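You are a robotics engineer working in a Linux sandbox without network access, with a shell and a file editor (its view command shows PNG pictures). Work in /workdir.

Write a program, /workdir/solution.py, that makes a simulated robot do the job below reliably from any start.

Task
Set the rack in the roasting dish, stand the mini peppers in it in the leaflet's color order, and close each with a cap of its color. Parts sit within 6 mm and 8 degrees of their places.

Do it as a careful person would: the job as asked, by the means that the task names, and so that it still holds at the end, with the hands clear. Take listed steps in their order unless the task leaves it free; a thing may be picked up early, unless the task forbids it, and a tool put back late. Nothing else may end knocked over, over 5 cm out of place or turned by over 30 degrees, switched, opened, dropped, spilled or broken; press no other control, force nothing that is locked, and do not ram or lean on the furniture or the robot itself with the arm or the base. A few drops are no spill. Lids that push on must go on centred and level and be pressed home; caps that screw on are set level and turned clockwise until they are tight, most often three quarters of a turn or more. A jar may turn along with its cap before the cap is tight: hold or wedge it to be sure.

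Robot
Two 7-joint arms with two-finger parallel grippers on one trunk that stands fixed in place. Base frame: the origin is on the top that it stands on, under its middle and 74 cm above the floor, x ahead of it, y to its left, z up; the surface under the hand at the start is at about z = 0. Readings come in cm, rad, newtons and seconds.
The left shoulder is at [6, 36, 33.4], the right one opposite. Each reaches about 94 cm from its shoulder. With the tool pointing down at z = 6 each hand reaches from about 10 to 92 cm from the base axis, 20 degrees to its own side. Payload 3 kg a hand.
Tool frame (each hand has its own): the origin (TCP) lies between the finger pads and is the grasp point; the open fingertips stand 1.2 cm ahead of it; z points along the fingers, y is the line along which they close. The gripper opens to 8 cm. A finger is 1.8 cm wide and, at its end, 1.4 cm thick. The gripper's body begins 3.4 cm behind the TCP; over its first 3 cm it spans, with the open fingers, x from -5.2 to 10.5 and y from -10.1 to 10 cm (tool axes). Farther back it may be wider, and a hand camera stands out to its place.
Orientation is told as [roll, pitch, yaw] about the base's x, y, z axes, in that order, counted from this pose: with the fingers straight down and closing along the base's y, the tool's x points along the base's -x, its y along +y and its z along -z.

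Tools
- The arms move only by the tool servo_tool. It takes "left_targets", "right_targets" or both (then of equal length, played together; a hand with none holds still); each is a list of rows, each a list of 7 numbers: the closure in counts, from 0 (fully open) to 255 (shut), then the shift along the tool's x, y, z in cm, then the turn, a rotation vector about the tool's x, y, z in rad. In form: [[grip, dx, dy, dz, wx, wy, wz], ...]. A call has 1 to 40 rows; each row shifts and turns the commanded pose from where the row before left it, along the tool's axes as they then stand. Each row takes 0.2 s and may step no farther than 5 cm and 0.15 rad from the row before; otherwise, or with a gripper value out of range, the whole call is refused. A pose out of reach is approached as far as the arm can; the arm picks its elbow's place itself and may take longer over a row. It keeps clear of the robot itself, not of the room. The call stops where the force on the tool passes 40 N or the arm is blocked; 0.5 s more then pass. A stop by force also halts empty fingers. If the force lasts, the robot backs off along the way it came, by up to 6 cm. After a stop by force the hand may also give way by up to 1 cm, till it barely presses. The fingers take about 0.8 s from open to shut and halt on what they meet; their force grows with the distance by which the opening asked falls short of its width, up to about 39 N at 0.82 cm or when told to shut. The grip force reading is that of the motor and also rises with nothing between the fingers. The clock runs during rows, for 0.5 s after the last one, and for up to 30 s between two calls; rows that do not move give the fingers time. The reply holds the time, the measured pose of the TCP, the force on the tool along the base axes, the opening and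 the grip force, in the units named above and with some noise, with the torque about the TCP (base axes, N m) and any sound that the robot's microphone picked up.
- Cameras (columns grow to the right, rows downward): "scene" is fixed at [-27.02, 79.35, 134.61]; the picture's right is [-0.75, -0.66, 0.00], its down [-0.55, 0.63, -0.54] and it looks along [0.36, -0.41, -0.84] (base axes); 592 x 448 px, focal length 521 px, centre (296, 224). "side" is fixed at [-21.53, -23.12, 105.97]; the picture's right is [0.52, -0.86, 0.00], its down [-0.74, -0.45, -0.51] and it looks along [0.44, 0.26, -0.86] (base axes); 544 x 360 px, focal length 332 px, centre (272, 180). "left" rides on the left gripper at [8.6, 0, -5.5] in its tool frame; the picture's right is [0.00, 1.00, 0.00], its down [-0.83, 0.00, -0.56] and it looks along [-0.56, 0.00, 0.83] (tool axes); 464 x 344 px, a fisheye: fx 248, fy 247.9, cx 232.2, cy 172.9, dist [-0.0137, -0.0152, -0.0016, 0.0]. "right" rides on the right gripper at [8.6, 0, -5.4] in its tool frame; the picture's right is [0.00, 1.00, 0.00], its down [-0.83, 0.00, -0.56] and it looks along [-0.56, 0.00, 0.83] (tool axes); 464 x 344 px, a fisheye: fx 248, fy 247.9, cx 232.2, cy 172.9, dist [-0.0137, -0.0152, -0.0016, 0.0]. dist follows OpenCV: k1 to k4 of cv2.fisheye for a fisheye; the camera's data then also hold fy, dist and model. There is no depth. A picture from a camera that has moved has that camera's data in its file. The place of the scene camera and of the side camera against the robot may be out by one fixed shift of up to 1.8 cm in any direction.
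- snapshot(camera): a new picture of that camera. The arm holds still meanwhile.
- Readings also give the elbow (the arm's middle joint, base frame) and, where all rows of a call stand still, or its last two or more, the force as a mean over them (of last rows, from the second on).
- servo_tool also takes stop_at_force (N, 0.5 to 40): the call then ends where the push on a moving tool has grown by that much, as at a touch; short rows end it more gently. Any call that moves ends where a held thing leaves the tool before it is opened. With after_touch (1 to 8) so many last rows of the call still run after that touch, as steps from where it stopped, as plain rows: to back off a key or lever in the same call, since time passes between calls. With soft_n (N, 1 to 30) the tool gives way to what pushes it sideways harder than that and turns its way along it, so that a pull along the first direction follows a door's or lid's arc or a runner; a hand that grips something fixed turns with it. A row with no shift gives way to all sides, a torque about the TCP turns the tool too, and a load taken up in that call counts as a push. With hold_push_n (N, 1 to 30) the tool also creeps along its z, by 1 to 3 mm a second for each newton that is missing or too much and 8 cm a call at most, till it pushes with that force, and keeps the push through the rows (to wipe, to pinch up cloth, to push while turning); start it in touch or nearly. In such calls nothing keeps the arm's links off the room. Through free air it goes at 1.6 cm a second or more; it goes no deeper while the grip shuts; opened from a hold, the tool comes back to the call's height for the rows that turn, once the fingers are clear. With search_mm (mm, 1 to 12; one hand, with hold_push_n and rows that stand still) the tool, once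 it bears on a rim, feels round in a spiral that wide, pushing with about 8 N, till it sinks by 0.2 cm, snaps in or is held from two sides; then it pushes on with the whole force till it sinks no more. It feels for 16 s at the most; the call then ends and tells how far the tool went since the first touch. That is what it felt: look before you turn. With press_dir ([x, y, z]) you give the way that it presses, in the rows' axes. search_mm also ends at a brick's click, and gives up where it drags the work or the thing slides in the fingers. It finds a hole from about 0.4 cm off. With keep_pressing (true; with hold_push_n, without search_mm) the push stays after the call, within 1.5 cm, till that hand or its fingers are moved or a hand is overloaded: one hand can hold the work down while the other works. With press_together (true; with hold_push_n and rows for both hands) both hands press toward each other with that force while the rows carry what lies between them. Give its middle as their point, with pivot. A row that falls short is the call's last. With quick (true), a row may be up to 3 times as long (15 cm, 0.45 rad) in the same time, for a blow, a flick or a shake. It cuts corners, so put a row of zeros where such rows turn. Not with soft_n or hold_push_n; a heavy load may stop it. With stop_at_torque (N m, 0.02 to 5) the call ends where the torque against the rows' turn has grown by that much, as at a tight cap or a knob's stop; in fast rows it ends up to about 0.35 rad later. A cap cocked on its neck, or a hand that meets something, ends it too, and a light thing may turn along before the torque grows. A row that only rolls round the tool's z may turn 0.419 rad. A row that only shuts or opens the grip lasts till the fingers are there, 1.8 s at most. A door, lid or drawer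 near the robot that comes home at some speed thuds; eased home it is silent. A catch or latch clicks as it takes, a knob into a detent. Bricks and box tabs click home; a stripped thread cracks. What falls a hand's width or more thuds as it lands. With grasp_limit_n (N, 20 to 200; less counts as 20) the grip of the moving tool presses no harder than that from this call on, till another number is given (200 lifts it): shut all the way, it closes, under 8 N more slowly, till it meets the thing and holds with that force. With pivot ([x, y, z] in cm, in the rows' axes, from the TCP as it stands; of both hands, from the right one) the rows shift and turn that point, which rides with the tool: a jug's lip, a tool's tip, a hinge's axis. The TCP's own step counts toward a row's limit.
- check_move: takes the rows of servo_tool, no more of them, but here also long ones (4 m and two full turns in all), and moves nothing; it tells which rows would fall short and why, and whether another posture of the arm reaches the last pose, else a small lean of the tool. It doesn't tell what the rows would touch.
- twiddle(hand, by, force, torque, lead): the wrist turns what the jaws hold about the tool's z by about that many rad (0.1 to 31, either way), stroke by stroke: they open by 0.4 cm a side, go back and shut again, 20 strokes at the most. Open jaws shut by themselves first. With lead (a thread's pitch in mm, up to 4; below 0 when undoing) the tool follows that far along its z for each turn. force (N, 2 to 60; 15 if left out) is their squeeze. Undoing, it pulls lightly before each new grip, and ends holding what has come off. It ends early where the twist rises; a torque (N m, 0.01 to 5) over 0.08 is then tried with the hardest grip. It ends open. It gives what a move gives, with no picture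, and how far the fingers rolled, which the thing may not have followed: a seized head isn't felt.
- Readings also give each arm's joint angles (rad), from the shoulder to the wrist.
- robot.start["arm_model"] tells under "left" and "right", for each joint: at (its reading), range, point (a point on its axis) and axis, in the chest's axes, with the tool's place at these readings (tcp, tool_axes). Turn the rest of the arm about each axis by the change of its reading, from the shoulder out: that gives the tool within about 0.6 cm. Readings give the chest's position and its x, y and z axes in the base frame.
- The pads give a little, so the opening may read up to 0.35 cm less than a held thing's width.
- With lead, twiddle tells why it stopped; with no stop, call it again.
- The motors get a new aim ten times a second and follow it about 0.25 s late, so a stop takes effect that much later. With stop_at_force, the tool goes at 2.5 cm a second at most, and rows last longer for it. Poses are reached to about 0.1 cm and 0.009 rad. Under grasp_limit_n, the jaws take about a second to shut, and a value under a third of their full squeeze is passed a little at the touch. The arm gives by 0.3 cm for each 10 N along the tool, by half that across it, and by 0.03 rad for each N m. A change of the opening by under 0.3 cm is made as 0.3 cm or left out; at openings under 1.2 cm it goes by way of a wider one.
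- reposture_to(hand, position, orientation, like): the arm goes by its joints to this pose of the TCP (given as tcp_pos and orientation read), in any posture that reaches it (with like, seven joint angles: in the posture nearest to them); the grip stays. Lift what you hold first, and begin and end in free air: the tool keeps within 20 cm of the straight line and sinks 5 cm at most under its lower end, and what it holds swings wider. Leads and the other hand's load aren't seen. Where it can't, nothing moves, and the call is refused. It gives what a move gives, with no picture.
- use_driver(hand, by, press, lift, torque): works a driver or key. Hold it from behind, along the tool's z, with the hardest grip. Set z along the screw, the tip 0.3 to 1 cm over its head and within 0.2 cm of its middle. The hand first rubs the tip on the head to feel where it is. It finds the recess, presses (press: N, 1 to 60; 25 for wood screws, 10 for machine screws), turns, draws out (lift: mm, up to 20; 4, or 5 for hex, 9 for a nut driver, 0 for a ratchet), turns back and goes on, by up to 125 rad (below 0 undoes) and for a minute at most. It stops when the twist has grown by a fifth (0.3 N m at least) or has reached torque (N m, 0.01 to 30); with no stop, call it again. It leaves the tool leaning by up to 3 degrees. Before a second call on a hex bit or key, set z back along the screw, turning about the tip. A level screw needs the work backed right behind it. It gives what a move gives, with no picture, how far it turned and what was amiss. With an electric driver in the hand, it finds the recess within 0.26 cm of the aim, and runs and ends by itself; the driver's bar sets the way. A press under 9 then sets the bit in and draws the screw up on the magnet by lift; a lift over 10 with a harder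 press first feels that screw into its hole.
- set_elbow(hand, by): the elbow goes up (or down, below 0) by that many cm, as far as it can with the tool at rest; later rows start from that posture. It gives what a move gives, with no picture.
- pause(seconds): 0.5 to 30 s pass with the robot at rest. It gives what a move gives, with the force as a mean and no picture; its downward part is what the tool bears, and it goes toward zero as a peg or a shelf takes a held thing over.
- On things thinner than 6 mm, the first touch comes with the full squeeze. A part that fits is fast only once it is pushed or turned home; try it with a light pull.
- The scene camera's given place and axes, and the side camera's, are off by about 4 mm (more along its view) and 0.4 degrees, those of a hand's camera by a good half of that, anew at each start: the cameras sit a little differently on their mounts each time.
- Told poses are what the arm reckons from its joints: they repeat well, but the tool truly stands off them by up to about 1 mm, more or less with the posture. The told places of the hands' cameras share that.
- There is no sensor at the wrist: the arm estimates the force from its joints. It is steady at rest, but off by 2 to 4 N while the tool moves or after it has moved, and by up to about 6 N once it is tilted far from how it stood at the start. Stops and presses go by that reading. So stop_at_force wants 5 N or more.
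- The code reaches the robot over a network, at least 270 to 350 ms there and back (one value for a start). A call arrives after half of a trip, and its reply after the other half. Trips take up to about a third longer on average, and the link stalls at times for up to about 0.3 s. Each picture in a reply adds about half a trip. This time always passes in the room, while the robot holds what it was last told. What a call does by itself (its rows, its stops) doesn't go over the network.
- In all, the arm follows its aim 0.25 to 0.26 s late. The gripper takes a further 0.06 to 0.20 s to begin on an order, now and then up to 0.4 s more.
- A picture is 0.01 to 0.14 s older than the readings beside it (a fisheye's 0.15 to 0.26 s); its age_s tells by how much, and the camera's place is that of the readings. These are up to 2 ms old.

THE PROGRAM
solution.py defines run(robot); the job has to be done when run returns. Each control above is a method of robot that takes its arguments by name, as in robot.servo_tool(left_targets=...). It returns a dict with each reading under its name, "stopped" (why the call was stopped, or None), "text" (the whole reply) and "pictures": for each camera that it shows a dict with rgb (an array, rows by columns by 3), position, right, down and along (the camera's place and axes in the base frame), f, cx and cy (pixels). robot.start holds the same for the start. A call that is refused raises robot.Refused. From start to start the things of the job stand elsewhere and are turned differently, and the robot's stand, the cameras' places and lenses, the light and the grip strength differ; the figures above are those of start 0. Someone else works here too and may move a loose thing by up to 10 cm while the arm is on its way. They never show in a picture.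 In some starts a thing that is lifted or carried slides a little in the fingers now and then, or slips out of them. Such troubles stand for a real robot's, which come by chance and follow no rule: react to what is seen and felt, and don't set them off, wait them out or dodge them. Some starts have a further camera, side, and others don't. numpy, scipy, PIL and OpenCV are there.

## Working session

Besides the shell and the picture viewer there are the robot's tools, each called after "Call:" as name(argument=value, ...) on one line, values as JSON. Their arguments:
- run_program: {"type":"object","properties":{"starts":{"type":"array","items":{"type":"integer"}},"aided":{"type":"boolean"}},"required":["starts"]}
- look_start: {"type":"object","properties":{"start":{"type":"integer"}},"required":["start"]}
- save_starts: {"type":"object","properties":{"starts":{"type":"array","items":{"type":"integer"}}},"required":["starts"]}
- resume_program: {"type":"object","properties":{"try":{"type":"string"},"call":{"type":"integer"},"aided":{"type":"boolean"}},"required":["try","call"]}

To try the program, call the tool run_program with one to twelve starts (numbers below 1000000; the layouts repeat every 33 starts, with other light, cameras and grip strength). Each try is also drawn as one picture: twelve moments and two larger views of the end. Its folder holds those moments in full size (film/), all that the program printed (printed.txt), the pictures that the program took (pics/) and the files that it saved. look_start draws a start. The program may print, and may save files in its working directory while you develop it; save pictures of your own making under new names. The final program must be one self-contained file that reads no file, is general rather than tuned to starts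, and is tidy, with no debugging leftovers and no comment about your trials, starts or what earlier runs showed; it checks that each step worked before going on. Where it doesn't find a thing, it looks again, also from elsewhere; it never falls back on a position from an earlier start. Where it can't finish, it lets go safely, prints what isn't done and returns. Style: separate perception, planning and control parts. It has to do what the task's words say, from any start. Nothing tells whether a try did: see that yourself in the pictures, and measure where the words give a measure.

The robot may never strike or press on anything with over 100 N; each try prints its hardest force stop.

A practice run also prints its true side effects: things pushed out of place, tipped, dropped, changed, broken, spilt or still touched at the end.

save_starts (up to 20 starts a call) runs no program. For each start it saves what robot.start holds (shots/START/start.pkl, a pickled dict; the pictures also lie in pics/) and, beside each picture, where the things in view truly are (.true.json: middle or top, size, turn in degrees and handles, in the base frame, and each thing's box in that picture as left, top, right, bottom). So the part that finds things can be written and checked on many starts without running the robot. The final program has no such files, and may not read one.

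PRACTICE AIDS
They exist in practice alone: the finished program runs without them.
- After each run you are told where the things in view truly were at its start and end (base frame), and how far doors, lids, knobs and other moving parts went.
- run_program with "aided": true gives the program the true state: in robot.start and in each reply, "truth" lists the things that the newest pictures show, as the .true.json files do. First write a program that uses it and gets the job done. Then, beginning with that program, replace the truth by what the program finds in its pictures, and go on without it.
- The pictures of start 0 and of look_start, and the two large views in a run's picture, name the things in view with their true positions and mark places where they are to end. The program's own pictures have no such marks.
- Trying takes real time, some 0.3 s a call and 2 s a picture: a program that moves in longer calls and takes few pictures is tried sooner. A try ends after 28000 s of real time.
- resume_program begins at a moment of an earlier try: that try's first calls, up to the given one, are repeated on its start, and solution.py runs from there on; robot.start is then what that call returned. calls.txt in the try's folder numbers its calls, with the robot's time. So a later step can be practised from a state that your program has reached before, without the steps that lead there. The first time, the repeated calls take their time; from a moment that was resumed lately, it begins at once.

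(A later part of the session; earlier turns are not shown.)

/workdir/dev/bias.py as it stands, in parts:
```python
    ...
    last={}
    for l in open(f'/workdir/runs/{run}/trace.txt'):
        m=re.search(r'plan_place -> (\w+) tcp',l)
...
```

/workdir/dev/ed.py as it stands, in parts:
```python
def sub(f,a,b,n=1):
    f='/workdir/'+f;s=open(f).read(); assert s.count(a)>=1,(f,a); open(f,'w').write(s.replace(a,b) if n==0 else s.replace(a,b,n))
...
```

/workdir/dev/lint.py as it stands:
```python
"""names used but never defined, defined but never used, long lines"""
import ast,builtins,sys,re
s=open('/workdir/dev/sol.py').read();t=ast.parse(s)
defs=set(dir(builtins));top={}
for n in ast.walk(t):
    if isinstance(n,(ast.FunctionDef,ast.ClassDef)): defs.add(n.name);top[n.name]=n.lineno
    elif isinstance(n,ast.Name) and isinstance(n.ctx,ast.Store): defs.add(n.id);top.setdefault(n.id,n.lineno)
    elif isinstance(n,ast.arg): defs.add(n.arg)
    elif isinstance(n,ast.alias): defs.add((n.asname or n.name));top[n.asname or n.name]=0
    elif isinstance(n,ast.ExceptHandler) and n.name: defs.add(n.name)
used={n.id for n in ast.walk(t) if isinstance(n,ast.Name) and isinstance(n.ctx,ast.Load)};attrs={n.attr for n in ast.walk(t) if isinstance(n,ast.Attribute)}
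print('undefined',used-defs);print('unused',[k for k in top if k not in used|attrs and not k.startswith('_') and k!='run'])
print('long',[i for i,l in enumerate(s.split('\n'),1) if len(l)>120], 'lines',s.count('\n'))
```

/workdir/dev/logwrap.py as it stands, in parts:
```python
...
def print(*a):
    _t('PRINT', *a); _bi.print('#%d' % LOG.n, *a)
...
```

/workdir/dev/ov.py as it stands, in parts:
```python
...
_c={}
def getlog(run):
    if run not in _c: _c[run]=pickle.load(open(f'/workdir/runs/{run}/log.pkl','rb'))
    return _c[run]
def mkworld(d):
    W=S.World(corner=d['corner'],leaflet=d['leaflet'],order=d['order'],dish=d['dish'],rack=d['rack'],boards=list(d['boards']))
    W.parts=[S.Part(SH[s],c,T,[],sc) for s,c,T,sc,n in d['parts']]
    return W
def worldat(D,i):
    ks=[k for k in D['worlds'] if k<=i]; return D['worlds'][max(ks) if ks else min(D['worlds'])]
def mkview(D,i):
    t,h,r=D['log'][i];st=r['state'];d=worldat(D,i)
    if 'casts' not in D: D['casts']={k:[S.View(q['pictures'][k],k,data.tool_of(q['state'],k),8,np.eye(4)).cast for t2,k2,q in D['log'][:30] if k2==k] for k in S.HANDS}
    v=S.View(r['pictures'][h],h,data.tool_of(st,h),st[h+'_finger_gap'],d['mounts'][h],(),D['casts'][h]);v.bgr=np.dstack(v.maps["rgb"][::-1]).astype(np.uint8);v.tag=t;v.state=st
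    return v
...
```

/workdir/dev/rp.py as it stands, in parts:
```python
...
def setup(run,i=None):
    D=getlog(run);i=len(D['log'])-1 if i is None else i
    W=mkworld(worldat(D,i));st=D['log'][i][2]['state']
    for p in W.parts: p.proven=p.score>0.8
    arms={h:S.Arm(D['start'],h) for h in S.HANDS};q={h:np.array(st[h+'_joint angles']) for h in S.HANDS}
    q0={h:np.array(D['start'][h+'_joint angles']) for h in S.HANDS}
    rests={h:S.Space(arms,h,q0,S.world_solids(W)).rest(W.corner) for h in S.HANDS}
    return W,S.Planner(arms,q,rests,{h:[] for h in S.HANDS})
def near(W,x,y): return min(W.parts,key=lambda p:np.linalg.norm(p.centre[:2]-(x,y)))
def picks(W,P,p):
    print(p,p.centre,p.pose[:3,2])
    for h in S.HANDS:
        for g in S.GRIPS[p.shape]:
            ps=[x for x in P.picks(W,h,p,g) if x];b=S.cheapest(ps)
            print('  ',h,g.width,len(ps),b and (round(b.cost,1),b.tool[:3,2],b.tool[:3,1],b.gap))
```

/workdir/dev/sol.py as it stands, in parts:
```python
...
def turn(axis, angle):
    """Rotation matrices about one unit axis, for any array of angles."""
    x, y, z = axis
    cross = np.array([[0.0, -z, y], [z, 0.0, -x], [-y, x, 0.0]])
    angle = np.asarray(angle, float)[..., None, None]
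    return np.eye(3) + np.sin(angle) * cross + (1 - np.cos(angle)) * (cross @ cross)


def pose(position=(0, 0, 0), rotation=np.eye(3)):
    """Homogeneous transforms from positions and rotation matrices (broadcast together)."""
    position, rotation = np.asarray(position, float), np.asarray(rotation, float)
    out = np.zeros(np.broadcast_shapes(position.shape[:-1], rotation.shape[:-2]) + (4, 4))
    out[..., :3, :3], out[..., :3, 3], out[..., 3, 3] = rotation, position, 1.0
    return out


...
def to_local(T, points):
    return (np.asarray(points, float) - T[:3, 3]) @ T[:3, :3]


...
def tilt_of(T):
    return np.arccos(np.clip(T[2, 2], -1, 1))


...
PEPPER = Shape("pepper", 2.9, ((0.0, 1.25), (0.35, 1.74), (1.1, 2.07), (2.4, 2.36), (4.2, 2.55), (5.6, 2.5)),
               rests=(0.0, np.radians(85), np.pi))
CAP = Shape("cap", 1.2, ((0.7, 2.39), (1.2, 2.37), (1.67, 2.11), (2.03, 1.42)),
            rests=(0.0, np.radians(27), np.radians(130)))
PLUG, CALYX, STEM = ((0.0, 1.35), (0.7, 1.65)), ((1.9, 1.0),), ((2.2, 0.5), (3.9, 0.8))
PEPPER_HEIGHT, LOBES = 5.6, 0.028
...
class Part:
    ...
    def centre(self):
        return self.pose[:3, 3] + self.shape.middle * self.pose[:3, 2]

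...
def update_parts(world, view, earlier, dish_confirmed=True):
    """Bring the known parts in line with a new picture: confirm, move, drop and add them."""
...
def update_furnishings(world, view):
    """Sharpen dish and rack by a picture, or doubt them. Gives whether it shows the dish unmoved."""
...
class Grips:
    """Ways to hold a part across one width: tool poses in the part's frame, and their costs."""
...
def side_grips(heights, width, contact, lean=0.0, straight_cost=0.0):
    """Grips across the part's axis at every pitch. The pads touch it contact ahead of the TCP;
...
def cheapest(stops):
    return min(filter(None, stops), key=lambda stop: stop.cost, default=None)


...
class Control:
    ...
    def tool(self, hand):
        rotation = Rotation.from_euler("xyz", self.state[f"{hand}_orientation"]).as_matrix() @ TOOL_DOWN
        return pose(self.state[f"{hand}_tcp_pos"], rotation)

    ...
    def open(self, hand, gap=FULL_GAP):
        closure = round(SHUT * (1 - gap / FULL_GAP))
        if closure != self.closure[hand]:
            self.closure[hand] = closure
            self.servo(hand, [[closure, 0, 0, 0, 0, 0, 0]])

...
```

```bash
cd /workdir/dev && export OMP_NUM_THREADS=1 && python3 ov.py 034_start266 3 1.0 81 82 83 84 85 86 && cp ../view/a.png ../view/b.png && python3 ov.py 034_start267 3 1.0 84 85 86 && cat ../src/30_parts.py
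```

```text
# ----------------------------------------------------------------------------------------------
# Perception: peppers and caps
# ----------------------------------------------------------------------------------------------

AT_REST = springs((3.0, 3.0, 0.25), (0.12, 0.12, 0.6))
IN_A_HOLE = springs((3.0, 3.0, 0.02), (0.005, 0.005, 0.6))
ON_A_PEPPER = springs((0.5, 0.5, 0.3), (0.15, 0.15, 0.6))
NO_MATCH, FAIR_MATCH, GOOD_MATCH = 0.3, 0.68, 0.8
SIGHT_RANGE, CLOSE_RANGE, VIEWS_KEPT = 55.0, 38.0, 3
CROSS = cv2.getStructuringElement(cv2.MORPH_CROSS, (3, 3))


@lru_cache
def mesh(profile, lobes=0.0):
    ring = circle(40) * (1 + lobes * np.cos(np.arange(40) * 4 * 2 * np.pi / 40))[:, None]
    return np.vstack([ring * radius + (0, 0, height) for height, radius in profile])


def body_points(part):
    extra = [mesh(PLUG), mesh(STEM)] if part.shape is CAP else []
    return apply(part.pose, np.vstack([mesh(part.shape.profile, LOBES)] + extra))


def pieces(world, part, eye):
    """What is seen of a part, as convex pieces from back to front: (points, colour label)."""
    label, eye = LABELS[part.colour], to_local(part.pose, eye)
    skin = apply(part.pose, mesh(part.shape.profile, LOBES))
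    if part.shape is CAP:
        plug, calyx, stem = (apply(part.pose, mesh(profile)) for profile in (PLUG, CALYX, STEM))
        if eye[2] < PLUG[1][0]:
            return [(stem, UNSURE), (skin, label), (plug, DULL)]
        return [(skin, label), (calyx, GREEN if label == GREEN else DULL), (stem, UNSURE)]
    if world.rack is not None and within(world.rack, RACK_HALF, part.centre):
        skin[:, 2] = np.maximum(skin[:, 2], world.rack[2, 3] + RACK_TOP)
    if unit(eye - (0, 0, PEPPER_HEIGHT))[2] < 0.25:
        return [(skin, label)]
    return [(skin, label), (apply(part.pose, mesh(MOUTH, LOBES)), HOLLOW)]


def contour(view, points, count):
    """Evenly spaced points on the outline of a convex piece, and the ways out of it."""
    pixels = view.project(points)
    hull = cv2.convexHull(pixels.astype(np.float32), returnPoints=False)[:, 0]
    hull = np.r_[hull, hull[0]]
    run = np.r_[0, np.cumsum(np.linalg.norm(np.diff(pixels[hull], axis=0), axis=1))]
    spots = np.stack([np.interp((np.arange(count) + 0.5) * run[-1] / count, run, column)
                      for column in points[hull].T], -1)
    along = np.diff(points[hull], axis=0)[np.searchsorted(run, (np.arange(count) + 0.5) * run[-1] / count) - 1]
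    normals = unit(np.cross(along, spots - view.eye))
    return spots, normals * np.sign(dot(normals, spots - points.mean(0)))[:, None]


class Backdrop:
    """One picture as the setting of one part: the other parts behind it, and all that hides it."""

    def __init__(self, world, view, part, others):
        self.world, self.view = world, view
        self.behind, self.hidden = np.full(view.blind.shape, DULL, np.uint8), view.blind | view.carried
        sight, distance = unit(part.centre - view.eye), np.linalg.norm(part.centre - view.eye)
        for other in sorted(others, key=lambda other: -np.linalg.norm(other.centre - view.eye)):
            offset = other.centre - view.eye
            if dot(unit(offset), sight) < np.cos(min(12 / np.linalg.norm(offset), 1.0)):
                continue
            for points, label in pieces(world, other, view.eye):
                if np.linalg.norm(offset) < distance:
                    view.fill(self.hidden, points, 1)
                else:
                    view.fill(self.behind, points, label)

    def visible_share(self, part):
        offset = part.centre - self.view.eye
        if np.linalg.norm(offset) > SIGHT_RANGE or self.view.screened(part.centre):
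            return 0.0
        return 1 - lookup(self.hidden, self.view.project(body_points(part)), outside=1).mean()

    def labels(self, drawn):
        image = self.behind.copy()
        for points, label in drawn:
            self.view.fill(image, points, label)
        return image

    def edges(self, part, reach):
        drawn = pieces(self.world, part, self.view.eye)
        image = self.labels(drawn)
        outlines = [contour(self.view, points, int(8 * np.ptp(points, axis=0).max()))
                    for points, label in drawn if label != UNSURE]
        points, normals = (np.vstack(column) for column in zip(*outlines))
        pixels = self.view.project(points)
        across = 2.0 * unit(self.view.project(points + 0.1 * normals) - pixels)
        inside, outside = lookup(image, pixels - across), lookup(image, pixels + across)
        keep = (inside != outside) & (np.maximum(inside, outside) != UNSURE)
        keep &= lookup(self.hidden, pixels - across, 1) + lookup(self.hidden, pixels + across, 1) == 0
        if keep.sum() < 6:
            return None
        points, normals, inside, outside = points[keep], normals[keep], inside[keep], outside[keep]
        on_top = to_local(part.pose, points)[:, 2] > PEPPER_HEIGHT - 0.1
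        on_rim = on_top & (drawn[-1][1] == HOLLOW) & (inside != HOLLOW)

        def contrast(spots):
            fall = np.zeros((UNSURE,) + spots.shape[:2])
            for label in {*inside, *outside} - {DULL, HOLLOW}:
                fall[label] = falls(self.view.maps["colours"][label], spots) / 3
            signal = fall[inside, np.arange(len(spots))] - fall[outside, np.arange(len(spots))]
            darkening = falls(self.view.maps["bright"], spots) / 2
            signal[on_rim] = np.maximum(signal, darkening)[on_rim]
            if reach < 0.7:
                signal[inside == HOLLOW] = -darkening[inside == HOLLOW]
            return signal

        return find_edges(self.view, points, normals, reach, contrast)

    def match(self, part):
        """The overlap of the part's skin with its colour in the picture, from 0 to 1."""
        label, drawn = LABELS[part.colour], pieces(self.world, part, self.view.eye)
        own, near, rim = (np.zeros_like(self.hidden) for _ in range(3))
        for points, _ in drawn:
            self.view.fill(own, points, 1)
            self.view.fill(near, points + 0.4 * (points - points.mean(0)), 1)
        if drawn[-1][1] == HOLLOW:
            self.view.fill(rim, apply(part.pose, mesh(PEPPER.profile[-1:], LOBES)), 1)
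        image = self.labels(drawn)
        crisp = cv2.morphologyEx(image, cv2.MORPH_GRADIENT, CROSS) == 0
        spots = np.nonzero(near & ~self.hidden & (own | (self.behind == DULL)) & (image != UNSURE) & crisp)
        skin, hollow, on_rim = image[spots] == label, image[spots] == HOLLOW, (rim[spots] > 0) & (image[spots] == label)
        colour, bright = self.view.maps["colours"][label][spots], self.view.maps["bright"][spots]
        seen, stray = ramp(colour, 0.15, 0.6), ramp(colour, 0.4, 0.9) * (1 - 0.5 * own[spots])
        doubt = ramp(seen[skin].sum() / (skin.sum() + 1), 0.05, 0.25)
        if hollow.sum() > 10 and on_rim.sum() > 10:
            shade = np.median(bright[hollow])
            seen[on_rim] = np.maximum(seen, 0.85 * ramp(bright - shade, 0.3, 0.6))[on_rim]
            stray[hollow] *= ramp(bright[hollow] - np.median(bright[on_rim]), -0.45, -0.15)
            doubt *= 0.6 + 0.4 * ramp(np.median(bright[on_rim]) - shade, 0.0, 0.25)
        stem = self.view.maps["colours"][GREEN][(image == UNSURE) & (own > self.hidden)]
        if len(stem) > 20:
            doubt *= 0.6 + 0.4 * ramp(stem.mean(), 0.0, 0.08)
        return doubt * seen[skin].sum() / (skin.sum() + stray[~skin].sum() + 1)

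    def tint(self, part):
        """Above 0 for an orange skin and below for a red one, told by its least glaring pixels."""
        skin = np.zeros_like(self.hidden)
        for points, label in pieces(self.world, part, self.view.eye):
            self.view.fill(skin, points, label == WARM)
        u, v = self.view.maps["chroma"][:, skin > self.hidden]
        if len(u) < 50:
            return 0.0
        pure = u + v >= np.percentile(u + v, 70)
        return np.clip(np.mean(v[pure] - 0.6 * (u[pure] - 0.6)) - 0.08, -0.1, 0.1) * min(len(u), 1500)


def rest_levels(world, part, spot):
    """The heights at which the part's lowest point may rest near that spot."""
    ring = spot + 1.5 * circle(8)
    levels = np.zeros(len(ring))
    for half, board in world.boards:
        levels[within(board, half, ring)] = BOARD_TOP
    if world.dish is not None:
        levels[within(world.dish, DISH_HALF, ring)] = DISH_FLOOR
    levels = set(levels)
    if world.rack is not None and within(world.rack, RACK_HALF, spot):
        levels.add(world.rack[2, 3] + RACK_TOP)
    for other in world.parts:
        if part.shape is CAP and other.shape is PEPPER and np.linalg.norm(other.centre[:2] - spot[:2]) < 2.6:
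            levels.add(other.pose[2, 3] + PEPPER_HEIGHT - PLUG[1][0])
    return np.array(sorted(levels))


def settled(world, part, T):
    """The pose, drawn toward a height and a tilt at which the part rests if it is near them."""
    def attraction(misses, width):
        miss = misses[np.argmin(np.abs(misses))]
        return miss / (1 + (miss / width) ** 4)

    lowest = min(body_points(replace(part, pose=T))[::2], key=itemgetter(2))
    drop = attraction(rest_levels(world, part, lowest) - lowest[2], 0.9)
    tip = attraction(np.array(part.shape.rests) - tilt_of(T), 0.15)
    return nudged(T, np.r_[0, 0, drop, tip * unit(np.cross(UP, T[:3, 2]))])


def level_or_cocked(pepper, T, was_cocked):
    """The pose of a cap on a pepper, from a fit. Off its seat, its plug rides on the rim and tips it back."""
    seat = apply(atop(pepper), [CAP.middle * UP])[0]
    miss = apply(T, [CAP.middle * UP])[0] - seat
    astray = (miss - 2.0 * T[:3, 2]) * (1, 1, 0)
    middle = seat + miss * (1, 1, 0)
    if np.linalg.norm(astray) + 0.6 * miss[2] < (0.3 if was_cocked else 0.57):
        return pose(middle - CAP.middle * UP, turn(UP, yaw_of(T)))
    axis = unit(UP - 0.25 * unit(astray))
    return axis_pose(middle + 0.1 * UP - CAP.middle * axis, axis)


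def fit_part(part, backdrops, reaches, anchor=None, stiffness=AT_REST, slack=1.0):
    """The part moved onto its edges in the pictures, and scored by the last of them."""
    def gather(T, reach):
        found = [backdrop.edges(replace(part, pose=T), reach) for backdrop in backdrops]
        return [edges for edges in found if edges is not None]

    def standing(T):
        return flat_pose(*T[:2, 3], yaw_of(T), DISH_FLOOR)

    def closing(T):
        return pose(atop(pepper)[:3, 3], turn(UP, yaw_of(T)))

    world = backdrops[0].world
    pepper = None if anchor else world.pepper_under(part)
    if pepper:
        anchor, stiffness = closing, ON_A_PEPPER
    elif anchor is None and world.in_a_hole(part):
        anchor, stiffness = standing, IN_A_HOLE
    T = fit_pose(part.pose, gather, anchor or partial(settled, world, part), stiffness / slack, reaches)
    fitted = replace(part, pose=level_or_cocked(pepper, T, tilt_of(part.pose) > 0.2) if pepper else T,
                     views=[backdrop.view for backdrop in backdrops])
    fitted.score = backdrops[-1].match(fitted)
    return fitted


def corroborate(world, part, others, earlier):
    """Sharpen a part found in one picture by the earlier ones that agree. Also gives its merit."""
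    chosen = [Backdrop(world, part.views[-1], part, others)]
    single = part.score
    for view in sorted(earlier, key=lambda view: np.linalg.norm(view.eye - part.centre)):
        backdrop = Backdrop(world, view, part, others)
        if (len(chosen) == VIEWS_KEPT or any(np.linalg.norm(view.eye - b.view.eye) < 3.0 for b in chosen)
                or backdrop.visible_share(part) < 0.6 or backdrop.match(part) < NO_MATCH):
            continue
        joint = fit_part(part, [backdrop] + chosen, (0.8, 0.5, 0.4, 0.3))
        if joint.score > single - 0.05 and backdrop.match(joint) > FAIR_MATCH:
            part, chosen = joint, [backdrop] + chosen
            part.proven |= min(joint.score, backdrop.match(joint)) > GOOD_MATCH
    return part, sum(backdrop.match(part) - 0.5 for backdrop in chosen)


def guesses(world, view, pixel, colour):
    """Every way in which a pepper or a cap could rest with its middle at that pixel, and its odds."""
    ways = [(PEPPER, 0, 1, 0.0), (PEPPER, 1, 8, -0.01), (PEPPER, 2, 1, -0.06), (CAP, 0, 1, 0.0), (CAP, 2, 5, -0.06)]
    for shape, rest, count, odds in ways:
        for heading in circle(count):
            tilt = shape.rests[rest]
            part = Part(shape, colour, axis_pose((0, 0, 0), np.sin(tilt) * heading + np.cos(tilt) * UP))
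            above = part.centre[2] - body_points(part)[:, 2].min()
            levels = {level for z in (above, above + 5) for level in rest_levels(world, part, view.meet(pixel, z))}
            for level in levels:
                shift = view.meet(pixel, level + above) - part.centre
                yield replace(part, pose=pose(shift) @ part.pose), odds


def identify(world, view, pixel, colour, others, earlier):
    """The part that best explains a patch of colour, or None."""
    tried = [(part, odds) for part, odds in guesses(world, view, pixel, colour)]
    backdrop = Backdrop(world, view, tried[0][0], others)
    if backdrop.visible_share(tried[0][0]) < 0.5:
        return None
    tried = [(fit_part(part, [backdrop], (1.2, 0.8, 0.5)), odds) for part, odds in tried]
    finalists = []
    for part, odds in sorted(tried, key=lambda entry: -entry[0].credit - entry[1])[:4]:
        part = fit_part(part, [backdrop], (0.5, 0.4, 0.3))
        if part.score > FAIR_MATCH - 0.1:
            part, merit = corroborate(world, part, others, earlier)
            finalists.append((part, merit + odds + part.credit - part.score))
    part = max(finalists, key=itemgetter(1), default=(None,))[0]
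    if part is None or part.score < FAIR_MATCH:
        return None
    part.add_tint(backdrop.tint(part))
    return part


def mark(view, mask, world, parts):
    """Paint the parts, a little enlarged, into a mask of the picture."""
    for part in parts:
        for points, _ in pieces(world, part, view.eye) if view.faces(part.centre) else ():
            view.fill(mask, points + 0.12 * (points - points.mean(0)), 1)
    return mask


def patches(world, view, parts):
    """The middles and colours of the patches that none of the parts explains, the biggest first."""
    taken, found = mark(view, view.blind | view.carried, world, parts), []
    for colour, strength in zip(("red", "yellow", "green"), view.maps["colours"]):
        mask = ((strength > 0.5) & (taken == 0)).astype(np.uint8)
        filled = np.zeros_like(mask)
        for outline in cv2.findContours(cv2.morphologyEx(mask, cv2.MORPH_CLOSE, np.ones((3, 3))),
                                        cv2.RETR_EXTERNAL, cv2.CHAIN_APPROX_SIMPLE)[0]:
            hull = cv2.convexHull(outline)
            span = np.linalg.norm(view.meet(outline[0, 0], 3.0) - view.eye) / view.focal[0]
            cv2.drawContours(filled, [hull if cv2.contourArea(hull) * span ** 2 < 36 else outline], -1, 1, cv2.FILLED)
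        depth = cv2.GaussianBlur(cv2.distanceTransform(np.pad(filled, 1), cv2.DIST_L2, 5)[1:-1, 1:-1], (0, 0), 2)
        while depth.max() > 4:
            row, column = np.unravel_index(np.argmax(depth), depth.shape)
            radius, pixel = float(depth[row, column]), np.array([column, row], float)
            spot = view.meet(pixel, 3.0)
            size = radius * np.linalg.norm(spot - view.eye) / view.focal[0]
            disc = cv2.circle(np.zeros_like(mask), (int(column), int(row)), int(1.6 * radius), 1, cv2.FILLED) > 0
            depth[disc] = 0
            if size > 1.1 and np.sum(disc & (mask > 0)) > 0.7 * radius ** 2 and spot[0] < world.corner[0] + 3:
                found.append((size, pixel, colour))
    return [entry[1:] for entry in sorted(found, key=lambda entry: -entry[0])]


def review(world, view, part, earlier):
    """Hold a known part against a new picture, and sharpen its pose. Gives whether it is still there."""
    others = world.without(part).parts
    backdrop = Backdrop(world, view, part, others)
    distance = np.linalg.norm(view.eye - part.centre)
    if (backdrop.visible_share(part) < 0.7 or world.is_capped(part)
            or (world.pepper_under(part) and distance > CLOSE_RANGE)):
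        return True
    seen_closer = any(1.5 * np.linalg.norm(old.eye - part.centre) < distance for old in part.views[-1:])
    fresh = fit_part(part, [backdrop], (0.8, 0.5, 0.4, 0.3))
    if fresh.score < NO_MATCH:
        return False
    matches = fresh.score >= max(FAIR_MATCH, min(part.score, 0.85) - 0.12)
    rival = None
    if (not matches or fresh.oddness > 0.5) and not (seen_closer or world.in_a_hole(part) or world.pepper_under(part)):
        rival = identify(world, view, view.project(fresh.centre), part.colour, others, [*earlier, *part.views])
    if rival and rival.credit > fresh.credit + 0.1 and rival.score > GOOD_MATCH:
        part.become(rival)
    elif matches:
        if not (seen_closer and len(part.views) > 1):
            part.become(corroborate(world, fresh, others, part.views)[0])
        part.add_tint(backdrop.tint(fresh))
    else:
        part.score += (0.2 if seen_closer else 0.5) * (fresh.score - part.score)
    return part.score > FAIR_MATCH - 0.08


def cap_on(world, view, pepper):
    """The cap that the picture shows in place of a pepper's open mouth, or None."""
    caps = [Part(CAP, colour, atop(pepper), tint=pepper.tint) for colour in COLOURS
            if colour == pepper.colour or LABELS[colour] != LABELS[pepper.colour] and colour != "orange"]
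    backdrop = Backdrop(world, view, caps[0], world.parts)
    if np.linalg.norm(pepper.centre - view.eye) > CLOSE_RANGE or backdrop.visible_share(caps[0]) < 0.9:
        return None
    cap = fit_part(max(caps, key=backdrop.match), [backdrop], (0.8, 0.5, 0.4, 0.3))
    return cap if cap.score > 0.9 else None


def check_caps(world, views):
    """Fit each cap that sits on a pepper anew, to all the pictures at once."""
    for cap in filter(world.pepper_under, world.parts):
        backdrops = [Backdrop(world, view, cap, world.without(cap).parts) for view in views]
        seen = fit_part(replace(cap, pose=atop(world.pepper_under(cap))), backdrops, (0.8, 0.5, 0.4, 0.3), slack=2.0)
        cap.pose, cap.views = seen.pose, seen.views


def update_parts(world, view, earlier, dish_confirmed=True):
    """Bring the known parts in line with a new picture: confirm, move, drop and add them."""
    for pepper in [part for part in world.parts if world.in_a_hole(part) and not world.is_capped(part)]:
        cap = cap_on(world, view, pepper)
        world.parts += [cap] if cap else []
    for part in sorted(world.parts, key=lambda part: np.linalg.norm(part.centre - view.eye)):
        if review(world, view, part, earlier):
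            continue
        if world.in_dish(part) and not dish_confirmed:
            world.doubts.add("dish")
            return
        world.parts.remove(part)
        earlier = [*earlier, *part.views]
    for pixel, colour in patches(world, view, world.parts):
        part = identify(world, view, pixel, colour, world.parts, earlier)
        rivals = [other for other in world.parts if part and overlap(part, other)]
        if part and all(part.score > rival.score and not world.is_capped(rival) for rival in rivals):
            world.parts = [other for other in world.parts if other not in rivals] + [part]


def overlap(part, other):
    return np.linalg.norm(part.centre - other.centre) < (3.8 if part.shape is other.shape is PEPPER else 2.3)
```

View /workdir/view/b.png

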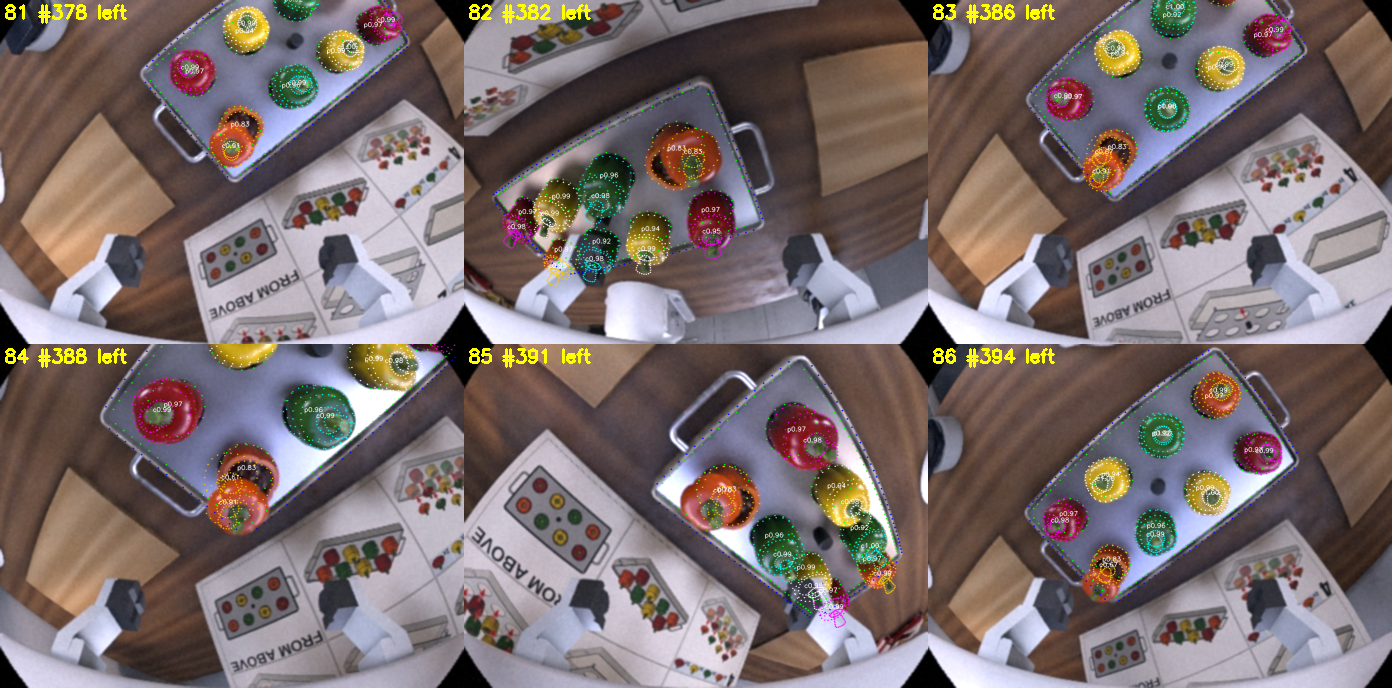

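View /workdir/view/a.png

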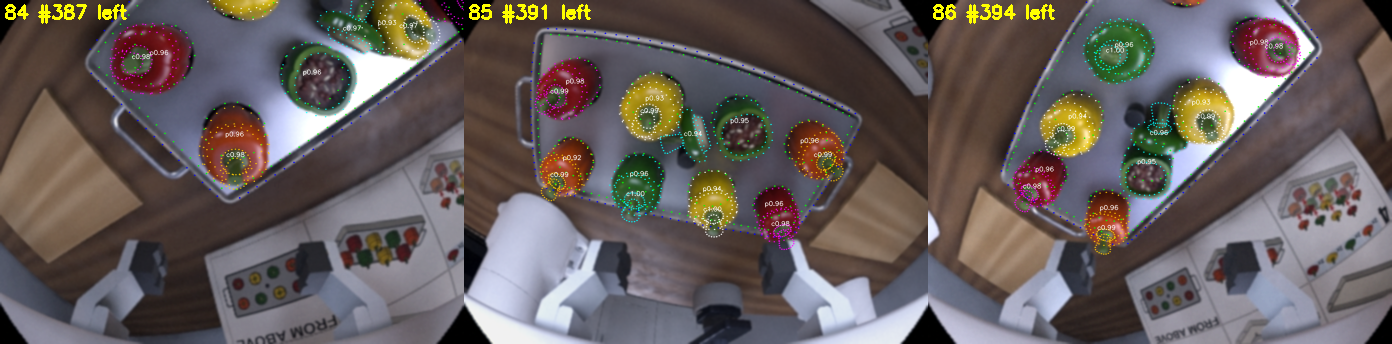

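```bash
cd /workdir/dev && cat rp.py ed.py; cat ../src/45_solids.py | sed -n 1,125p
```

```text
"""helpers to replay planning on a logged world"""
import sys,time;sys.path.insert(0,'/workdir/dev')
from ov import *
np.set_printoptions(precision=2,suppress=True,linewidth=200)
def setup(run,i=None):
    D=getlog(run);i=len(D['log'])-1 if i is None else i
    W=mkworld(worldat(D,i));st=D['log'][i][2]['state']
    for p in W.parts: p.proven=p.score>0.8
    arms={h:S.Arm(D['start'],h) for h in S.HANDS};q={h:np.array(st[h+'_joint angles']) for h in S.HANDS}
    q0={h:np.array(D['start'][h+'_joint angles']) for h in S.HANDS}
    rests={h:S.Space(arms,h,q0,S.world_solids(W)).rest(W.corner) for h in S.HANDS}
    return W,S.Planner(arms,q,rests,{h:[] for h in S.HANDS})
def near(W,x,y): return min(W.parts,key=lambda p:np.linalg.norm(p.centre[:2]-(x,y)))
def picks(W,P,p):
    print(p,p.centre,p.pose[:3,2])
    for h in S.HANDS:
        for g in S.GRIPS[p.shape]:
            ps=[x for x in P.picks(W,h,p,g) if x];b=S.cheapest(ps)
            print('  ',h,g.width,len(ps),b and (round(b.cost,1),b.tool[:3,2],b.tool[:3,1],b.gap))
def sub(f,a,b,n=1):
    f='/workdir/'+f;s=open(f).read(); assert s.count(a)>=1,(f,a); open(f,'w').write(s.replace(a,b) if n==0 else s.replace(a,b,n))
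def between(f,a,b,new):
    """replace from the start of a up to (not including) b"""
    f='/workdir/'+f;s=open(f).read();i=s.index(a);j=s.index(b,i) if b else len(s);open(f,'w').write(s[:i]+new+s[j:])
class Solid:
    """A box, or with a radius a box or cylinder that is rounded about its z."""

    def __init__(self, frame, centre, half, radius=0.0):
        self.frame, self.half, self.radius = frame @ pose(centre), np.array(half, float), radius
        self.extent = np.abs(self.frame[:3, :3]) @ (self.half + (radius, radius, 0))

    def distance(self, points):
        over = np.abs(to_local(self.frame, points)) - self.half
        x, y, z = over[..., 0], over[..., 1], over[..., 2]
        side = np.hypot(np.maximum(x, 0), np.maximum(y, 0)) + np.minimum(np.maximum(x, y), 0) - self.radius
        return np.hypot(np.maximum(side, 0), np.maximum(z, 0)) + np.minimum(np.maximum(side, z), 0)


def clearance(solids, spheres, limit=6.0):
    """The least distance, up to the limit, between the solids and each set of balls."""
    centres, radii = spheres[..., :3], spheres[..., 3]
    least = np.full(radii.shape, limit)
    if radii.size == 0:
        return least.min(-1)
    sets = tuple(range(radii.ndim - 1))
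    low, high = (centres - radii[..., None]).min(sets), (centres + radii[..., None]).max(sets)
    for solid in solids:
        middle, reach = solid.frame[:3, 3], solid.extent + limit
        near = np.all((low < middle + reach) & (high > middle - reach), -1)
        if near.any():
            least[..., near] = np.minimum(least[..., near], solid.distance(centres[..., near, :]) - radii[..., near])
    return least.min(-1)


def placed(T, spheres):
    centres = apply(T, spheres[:, :3])
    return np.concatenate([centres, np.broadcast_to(spheres[:, 3:], centres.shape[:-1] + (1,))], -1)


def part_solids(part):
    if part.shape is RACK:
        return [Solid(part.pose, (0, 0, RACK_TOP / 2), (*RACK_HALF, RACK_TOP / 2)),
                Solid(part.pose, (0, 0, KNOB_TOP / 2), (0, 0, KNOB_TOP / 2), KNOB_RADIUS)]
    if part.shape is PEPPER:
        return [Solid(part.pose, (0, 0, 3.4), (0, 0, 2.2), 2.6), Solid(part.pose, (0, 0, 0.6), (0, 0, 0.6), 2.1)]
    return [Solid(part.pose, (0, 0, 0.8), (0, 0, 0.8), 2.45), Solid(part.pose, (0, 0, 1.8), (0, 0, 0.25), 1.9),
            Solid(part.pose, (0, 0, 2.9), (0, 0, 1.0), 0.7)]


def part_balls(shape):
    """A part as balls in its own frame."""
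    if shape is RACK:
        return balls(grid(np.linspace(-15.6, 15.6, 13), np.linspace(-7.9, 7.9, 7), (1.2,)), 1.3)
    if shape is PEPPER:
        return np.vstack([balls([(0, 0, 1.9)], 1.9), balls(1.3 * circle(8) + (0, 0, 4.4), 1.3)])
    return np.vstack([balls(1.75 * circle(10) + (0, 0, 1.3), 0.6), balls([(0, 0, 3.2)], 0.7)])


def dish_solids(dish):
    (long, wide), high, wall = DISH_HALF, DISH_RIM / 2, DISH_WALL / 2
    solids = [Solid(dish, (0, 0, DISH_FLOOR / 2), (long, wide, DISH_FLOOR / 2))]
    for side in (1, -1):
        solids += [Solid(dish, (0, side * (wide - wall), high), (long, wall, high)),
                   Solid(dish, (side * (long - wall), 0, high), (wall, wide, high)),
                   Solid(dish, (side * (long + 1.5), 0, high), (1.5, 4.3, high))]
    return solids


def leaflet_solids(leaflet):
    """The sheet, the back and the foot of the leaflet's stand; its frame has x pointing into it."""
    half = SHEET_WIDTH / 2 + 0.3
    sheet = leaflet @ pose(rotation=turn((0, 1, 0), SHEET_LEAN))
    return [Solid(sheet, (1.0, 0, SHEET_HEIGHT / 2), (1.3, half, SHEET_HEIGHT / 2 + 0.3)),
            Solid(leaflet, (SHEET_FOOT - 4.5, 0, 13.0), (4.5, half, 13.0)),
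            Solid(leaflet, (SHEET_FOOT / 2 + 2, 0, 4.0), (SHEET_FOOT / 2 - 2, half, 4.0))]


def pole_solids():
    """The camera pole between the arms, and its clamp."""
    return [Solid(axis_pose((0.8, 0, 0), (-0.185, 0, 1)), (0, 0, 55), (0, 0, 55), 3.5),
            Solid(pose(), (-1, 0, 5.5), (3, 0, 5.5), 5.0)]


def room_solids(world):
    """The table, the walls, the window sill and the pole. The walls stand just behind the table's edges."""
    wall_x, wall_y = world.corner + (1.0, -0.4)
    return [Solid(pose(), (0, 0, -50), (300, 300, 50)),
            Solid(pose(), (wall_x + 50, 0, 0), (50, 300, 300)),
            Solid(pose(), (0, wall_y - 50, 0), (300, 50, 300)),
            Solid(pose(), (wall_x, 0, 27.5), (6.5, 300, 3.5))] + pole_solids()


def base_solids(arm):
    """An arm's column and, second, the wider zone round its foot that the robot keeps out of."""
    foot = pose((*arm.shoulder[:2], 0))
    return [Solid(foot, (0, 0, 15), (0, 0, 15), 6.5), Solid(foot, (0, 0, 7.7), (0, 0, 7.7), 10.7),
            Solid(foot, (-5, 0, 1.5), (6, 5, 1.5), 4.8)]


def arm_solids(arm, q):
    links, tool = arm.link_balls(q)
    return ([Solid(pose(), ball[:3], (0, 0, 0.85 * ball[3]), ball[3]) for ball in links]
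            + [Solid(tool, (3.0, 0, -7.5), (8.3, 10.4, 8.8))])


def screen_solids(arms, hand, postures):
    """The parts of the robot that may stand in the sight of a hand's camera."""
    other = other_hand(hand)
    return arm_solids(arms[other], postures[other]) + [base_solids(arm)[0] for arm in arms.values()] + pole_solids()


def world_solids(world):
    """Everything on and round the table. Until the leaflet is found, wide bounds stand in for it."""
    solids = room_solids(world)
    if world.leaflet is None:
        solids.append(Solid(pose((41, 20, 0), turn((0, 1, 0), SHEET_LEAN)), (10, 0, 15), (10, 40, 15)))
        solids.append(Solid(pose(), (0, 0, 4), (300, 300, 4)))
    else:
        solids += leaflet_solids(world.leaflet)
    if world.dish is not None:
        solids += dish_solids(world.dish)
    if world.rack is not None:
        solids += part_solids(world.rack_part())
    solids += [Solid(board, (0, 0, BOARD_TOP / 2), (*half, BOARD_TOP / 2)) for half, board in world.boards]
    for part in world.parts:
        solids += part_solids(part)
    return solids
```

```bash
cd /workdir/dev && cat > q.py <<'EOF'
from rp import *
W,P=setup('034_start267',86)
p=near(W,32.8,18.6);print(p,p.centre,p.pose[:3,2],S.to_local(W.dish,p.centre),W.dish[:3,:3].T@p.pose[:3,2])
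def edge_grips():
    turned=[((0,0,1),(side,0,0),(0,side,0)) for side in (1,-1)]
    tools=[S.pose((0,0,1.0))@S.pose(rotation=turned)@S.pose((0,0,0),S.turn((0,1,0),a))@S.pose((0,0,-1.9)) for a in (0,)]
    return S.Grips(np.concatenate(tools),1.9,np.zeros(2*len(tools)))
for nm,g in (('stem',S.side_grips((3.2,),1.0,0.4)),('edge',edge_grips())):
    for h in S.HANDS:
        P.known_picks={}
        ps=[x for x in P.picks(W,h,p,g) if x];b=S.cheapest(ps)
        print(nm,h,len(ps),b and (round(b.cost,1),b.tool[:3,3],b.tool[:3,2],b.tool[:3,1],b.gap))
# perched cap
run='034_start266';D=getlog(run)
def replay():
    W=mkworld(worldat(D,80));rec=[]
    for p in W.parts:p.proven=True
    for i in range(81,90):
        v=mkview(D,i);S.update_furnishings(W,v);S.update_parts(W,v,rec);rec=rec[-3:]+[v]
        print(i,[(str(p),p.centre.round(1).tolist(),int(np.degrees(S.tilt_of(p.pose))),round(p.score,2),p.proven) for p in W.parts if np.linalg.norm(p.centre[:2]-(36,12))<4 and p.centre[2]>3.5])
replay()
r0=S.rest_levels
def r1(world,part,spot):
    L=set(r0(world,part,spot))
    for o in world.parts:
        if part.shape is S.CAP and o.shape is S.PEPPER and np.linalg.norm(o.centre[:2]-spot[:2])<3.6: L.add(o.pose[2,3]+S.PEPPER_HEIGHT)
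    return np.array(sorted(L))
S.rest_levels=r1;replay()
print([t for t in D['log'][84][2]['truth'] if 'orange' in t['name']])
EOF
OMP_NUM_THREADS=1 python3 q.py 2>&1 | cut -c1-420
```

```text
green cap [32.88 18.56  5.32] [-0.67  0.74  0.04] [0.03 2.58 5.32] [-0.82 -0.57  0.04]
stem left 0 None
stem right 0 None
edge left 0 None
edge right 0 None
81 [('orange cap', [36.9, 10.6, 4.0], 0, np.float64(0.9), False)]
82 [('orange cap', [35.0, 11.6, 4.0], 0, np.float64(0.83), False)]
83 [('orange cap', [35.0, 11.6, 4.0], 0, np.float64(0.67), False), ('orange cap', [36.6, 9.6, 4.0], 0, np.float64(0.91), False)]
84 [('orange cap', [36.6, 9.6, 4.0], 0, np.float64(0.77), False)]
85 [('orange pepper', [36.3, 12.2, 5.4], 77, np.float64(0.78), False)]
86 [('orange pepper', [36.3, 12.2, 5.4], 77, np.float64(0.69), False)]
87 []
88 [('orange pepper', [35.6, 12.9, 5.4], 76, np.float64(0.69), np.False_)]
89 [('orange pepper', [35.6, 12.9, 5.4], 77, np.float64(0.74), np.False_)]
81 [('orange cap', [36.2, 11.3, 7.3], 2, np.float64(0.97), False)]
82 [('orange cap', [36.2, 11.2, 7.2], 1, np.float64(0.98), np.True_)]
83 [('orange cap', [36.2, 11.2, 7.3], 1, np.float64(0.99), np.True_)]
84 [('orange cap', [36.2, 11.3, 7.3], 1, np.float64(0.99), np.True_)]
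85 [('orange cap', [36.2, 11.3, 7.3], 0, np.float64(0.99), np.True_)]
86 [('orange cap', [36.2, 11.3, 7.3], 0, np.float64(0.99), np.True_)]
87 [('orange cap', [36.2, 11.3, 7.3], 0, np.float64(0.99), np.True_)]
88 [('orange cap', [36.2, 11.3, 7.3], 0, np.float64(0.99), np.True_)]
89 [('orange cap', [36.2, 11.3, 7.3], 0, np.float64(0.99), np.True_)]
[{'name': 'orange mini pepper', 'centre': [35.7, 13.0, 3.2], 'size': [5.2, 5.1, 5.6], 'yaw': -66.0, 'tilt': 0, 'foot_top_z': [0.4, 6.0]}, {'name': 'orange pepper cap', 'centre': [36.3, 11.2, 7.9], 'size': [4.9, 4.9, 3.9], 'yaw': 177.0, 'tilt': 0, 'foot_top_z': [6.0, 9.9]}, {'name': 'orange mini pepper', 'centre': [26.9, 36.9, 3.2], 'size': [5.2, 5.1, 5.6], 'yaw': 118.0, 'tilt': 0, 'foot_top_z': [0.4, 6.0]}, {'name': 
```

```bash
cd /workdir/dev && cat > x.py <<'EOF'
from ed import *
sub('src/30_parts.py','''    for other in world.parts:
        if part.shape is CAP and other.shape is PEPPER and np.linalg.norm(other.centre[:2] - spot[:2]) < 2.6:
            levels.add(other.pose[2, 3] + PEPPER_HEIGHT - PLUG[1][0])
''','''    for other in world.parts:
        distance, rim = np.linalg.norm(other.centre[:2] - spot[:2]), other.pose[2, 3] + PEPPER_HEIGHT
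        if part.shape is CAP and other.shape is PEPPER and tilt_of(other.pose) < 0.25 and distance < 3.6:
            levels |= {rim, rim - PLUG[1][0]} if distance < 2.6 else {rim}
''')
EOF
cp sol.py /tmp/sol_before.py; python3 x.py; cd ..; python3 dev/build.py logwrap drop; python3 dev/lint.py; cat dev/survtest.py | head -50; sed -n 1,40p dev/evalparts.py
```

```text
undefined set()
unused []
long [] lines 2580
from surv import *
from multiprocessing import Pool
def one(run):
    d=D[run];w=d['world'];W=S.World();vs=views_of(d);S.find_furnishings(W,vs);W.boards.sort(key=lambda b:-b[0][0]);w['boards']=sorted(w['boards'],key=lambda b:-b[0][0]);out=[]
    def miss(a,b): return 99 if a is None else np.linalg.norm(a[:2,3]-b[:2,3])+10*abs(np.sin(S.yaw_of(a)-S.yaw_of(b)))
    for n in ('dish','rack','leaflet'):
        if miss(getattr(W,n),w[n])>1.5: out.append('%s %.1f'%(n,miss(getattr(W,n),w[n])))
    if np.abs(W.corner-w['corner']).max()>1.5: out.append('corner %s %s'%(W.corner,w['corner']))
    if len(W.boards)<2 or len(w['boards'])<2 or max(miss(a[1],b[1]) for a,b in zip(W.boards,w['boards']))>1.5: out.append('boards %s was %s'%([b[:2,3] for h,b in W.boards],[b[:2,3] for h,b in w['boards']]))
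    sup=[S.likeness(o,vs,T) for o,T in [(S.DISH_EDGES,W.dish),(S.RACK_EDGES,W.rack),(S.SHEET_EDGES,W.leaflet)]+[(S.BOARD_EDGES[h],b) for h,b in W.boards] if T is not None]
    return run,out,sup,[(*b[:2,3],np.degrees(S.yaw_of(b))) for h,b in W.boards]
with Pool(2) as p: R=p.map(one,list(D))
for run,out,sup,b in R:
    if out: print(run,out,np.round(sup,2))
A=np.array([r[2] for r in R if len(r[2])==5]);print('support min',A.min(0),'5%',np.percentile(A,5,0),'median',np.median(A,0))
B=np.array([r[3] for r in R if len(r[3])==2]);print(B.min(0),B.max(0))
import sys,time;sys.path.insert(0,'/workdir/dev')
from data import *
np.set_printoptions(precision=1,suppress=True,linewidth=200)
def tcentre(p): return p.pose[:3,3]+p.pose[:3,2]*(2.8 if p.shape is S.PEPPER else 1.95)
def draw(W,v,parts,sc=1):
    im=bright(v.bgr)
    if sc!=1: im=cv2.resize(im,None,fx=sc,fy=sc,interpolation=cv2.INTER_CUBIC)
    for p in parts:
        if S.dot(S.unit(p.centre-v.eye),v.frame[:3,2])<0.3: continue
        for pts,l in S.pieces(W,p,v.eye):
            h=cv2.convexHull((((v.project(pts)+0.5)*sc-0.5)*16).astype(np.int32));cv2.polylines(im,[h],True,(255,255,255) if p.shape is S.PEPPER else (255,255,0),1,cv2.LINE_AA,4)
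        u=v.project(p.centre)*sc;cv2.putText(im,'%s%d'%(p.colour[0],p.score*100),(int(u[0])+10,int(u[1])-10),0,0.4,(0,255,255),1)
    return im
def compare(parts,T):
    out=[];used=set();E=[]
    for t in T:
        n=t['name'].split()
        if n[0] not in S.COLOURS: continue
        sh=S.PEPPER if n[1]=='mini' else S.CAP
        c=[p for p in parts if np.linalg.norm(tcentre(p)-t['centre'])<3]
        if not c: out.append('MISS %s %s'%(t['name'],t['centre']));continue
        p=min(c,key=lambda p:np.linalg.norm(tcentre(p)-t['centre']));used.add(p);e=tcentre(p)-t['centre'];dt=np.degrees(S.tilt_of(p.pose))-t['tilt']
        if p.shape is not sh or p.colour!=n[0]: out.append('WRONG %s as %s %s'%(t['name'],p,t['centre']));continue
        E.append((sh is S.CAP,*e,dt,p.score,t['tilt'],(np.degrees(S.yaw_of(p.pose))-t['yaw']+45)%90-45))
        if np.linalg.norm(e)>0.7 or abs(dt)>10: out.append('OFF %s %s e=%s dt=%.0f(%d) n%d'%(p,t['centre'],e,dt,t['tilt'],len(p.views)))
    ex=[p for p in parts if p not in used];tw=[round(p.score*100) for p in ex if p.centre[1]>84 or (p.centre[1]>72 and p.centre[0]<37)];ex=['%s %s %.2f'%(p,p.centre,p.score) for p in ex if not(p.centre[1]>84 or (p.centre[1]>72 and p.centre[0]<37))]
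    if len(ex)!=2: out.append('EXTRA '+'; '.join(ex))
    if tw: out.append('towel %s'%tw)
    return out,E
def job(r):
    M=pickle.load(open('/tmp/mounts.pkl','rb'));WW=pickle.load(open('/tmp/worlds.pkl','rb'))
    V=views(r,dict(left=M[r],right=M.get(r+'r',np.eye(4))));W=S.World(**WW[r]);t=time.time();txt=[];ims=[]
    for k,v in enumerate(V):
        S.update_parts(W,v,V[max(0,k-4):k]);ims.append(draw(W,v,W.parts))
        if k in (2,13) and len(sys.argv)>1 or k==13:
            out,E=compare(W.parts,truth(r));txt.append('%s @%d %.0fs %s'%(r[4:],k,time.time()-t,' | '.join(out)))
    mont(ims,4,'/workdir/view/p_%s.png'%r,1)
    return '\n'.join(txt),E,[(p.shape.name,p.colour,p.pose) for p in W.parts]
if __name__=='__main__':
    from multiprocessing import Pool
```

```bash
cd /workdir/dev && cat > q.py <<'EOF'
from rp import *
import ov,os,re
from multiprocessing import Pool
new=S.rest_levels
src=open('/tmp/sol_before.py').read();i=src.index('def rest_levels');ns=dict(vars(S));exec(src[i:src.index('def settled')],ns);old=ns['rest_levels']
def one(run):
    D=getlog(run);k=int(re.findall(r'pic(\d+) ',open(f'/workdir/runs/{run}/trace.txt').read().split('survey ->')[0])[-1]);out=[]
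    V=[mkview(D,i) for i in range(k+1)]
    for f in(old,new):
        S.rest_levels=f;W=mkworld(worldat(D,k));W.parts=[]
        for i,v in enumerate(V): S.update_parts(W,v,V[max(0,i-4):i])
        out.append(W.parts)
    ov._c.clear()
    d=lambda A,B:[(str(p),p.centre.round(1).tolist(),round(float(p.score),2)) for p in A if not any(str(p)==str(q) and np.linalg.norm(p.centre-q.centre)<0.4 for q in B)]
    return run,len(out[0]),len(out[1]),d(*out),d(*out[::-1])
runs=[r for r in sorted(os.listdir('../runs')) if r[:3] in('031','032','033')]
with Pool(2) as p:
    for r in p.imap(one,runs):
        if r[3] or r[4]: print(r)
print('compared',len(runs))
EOF
time OMP_NUM_THREADS=1 python3 q.py 2>&1 | cut -c1-300
```

```text
compared 33
real	3m15.515s
user	6m20.262s
sys	0m1.025s
```

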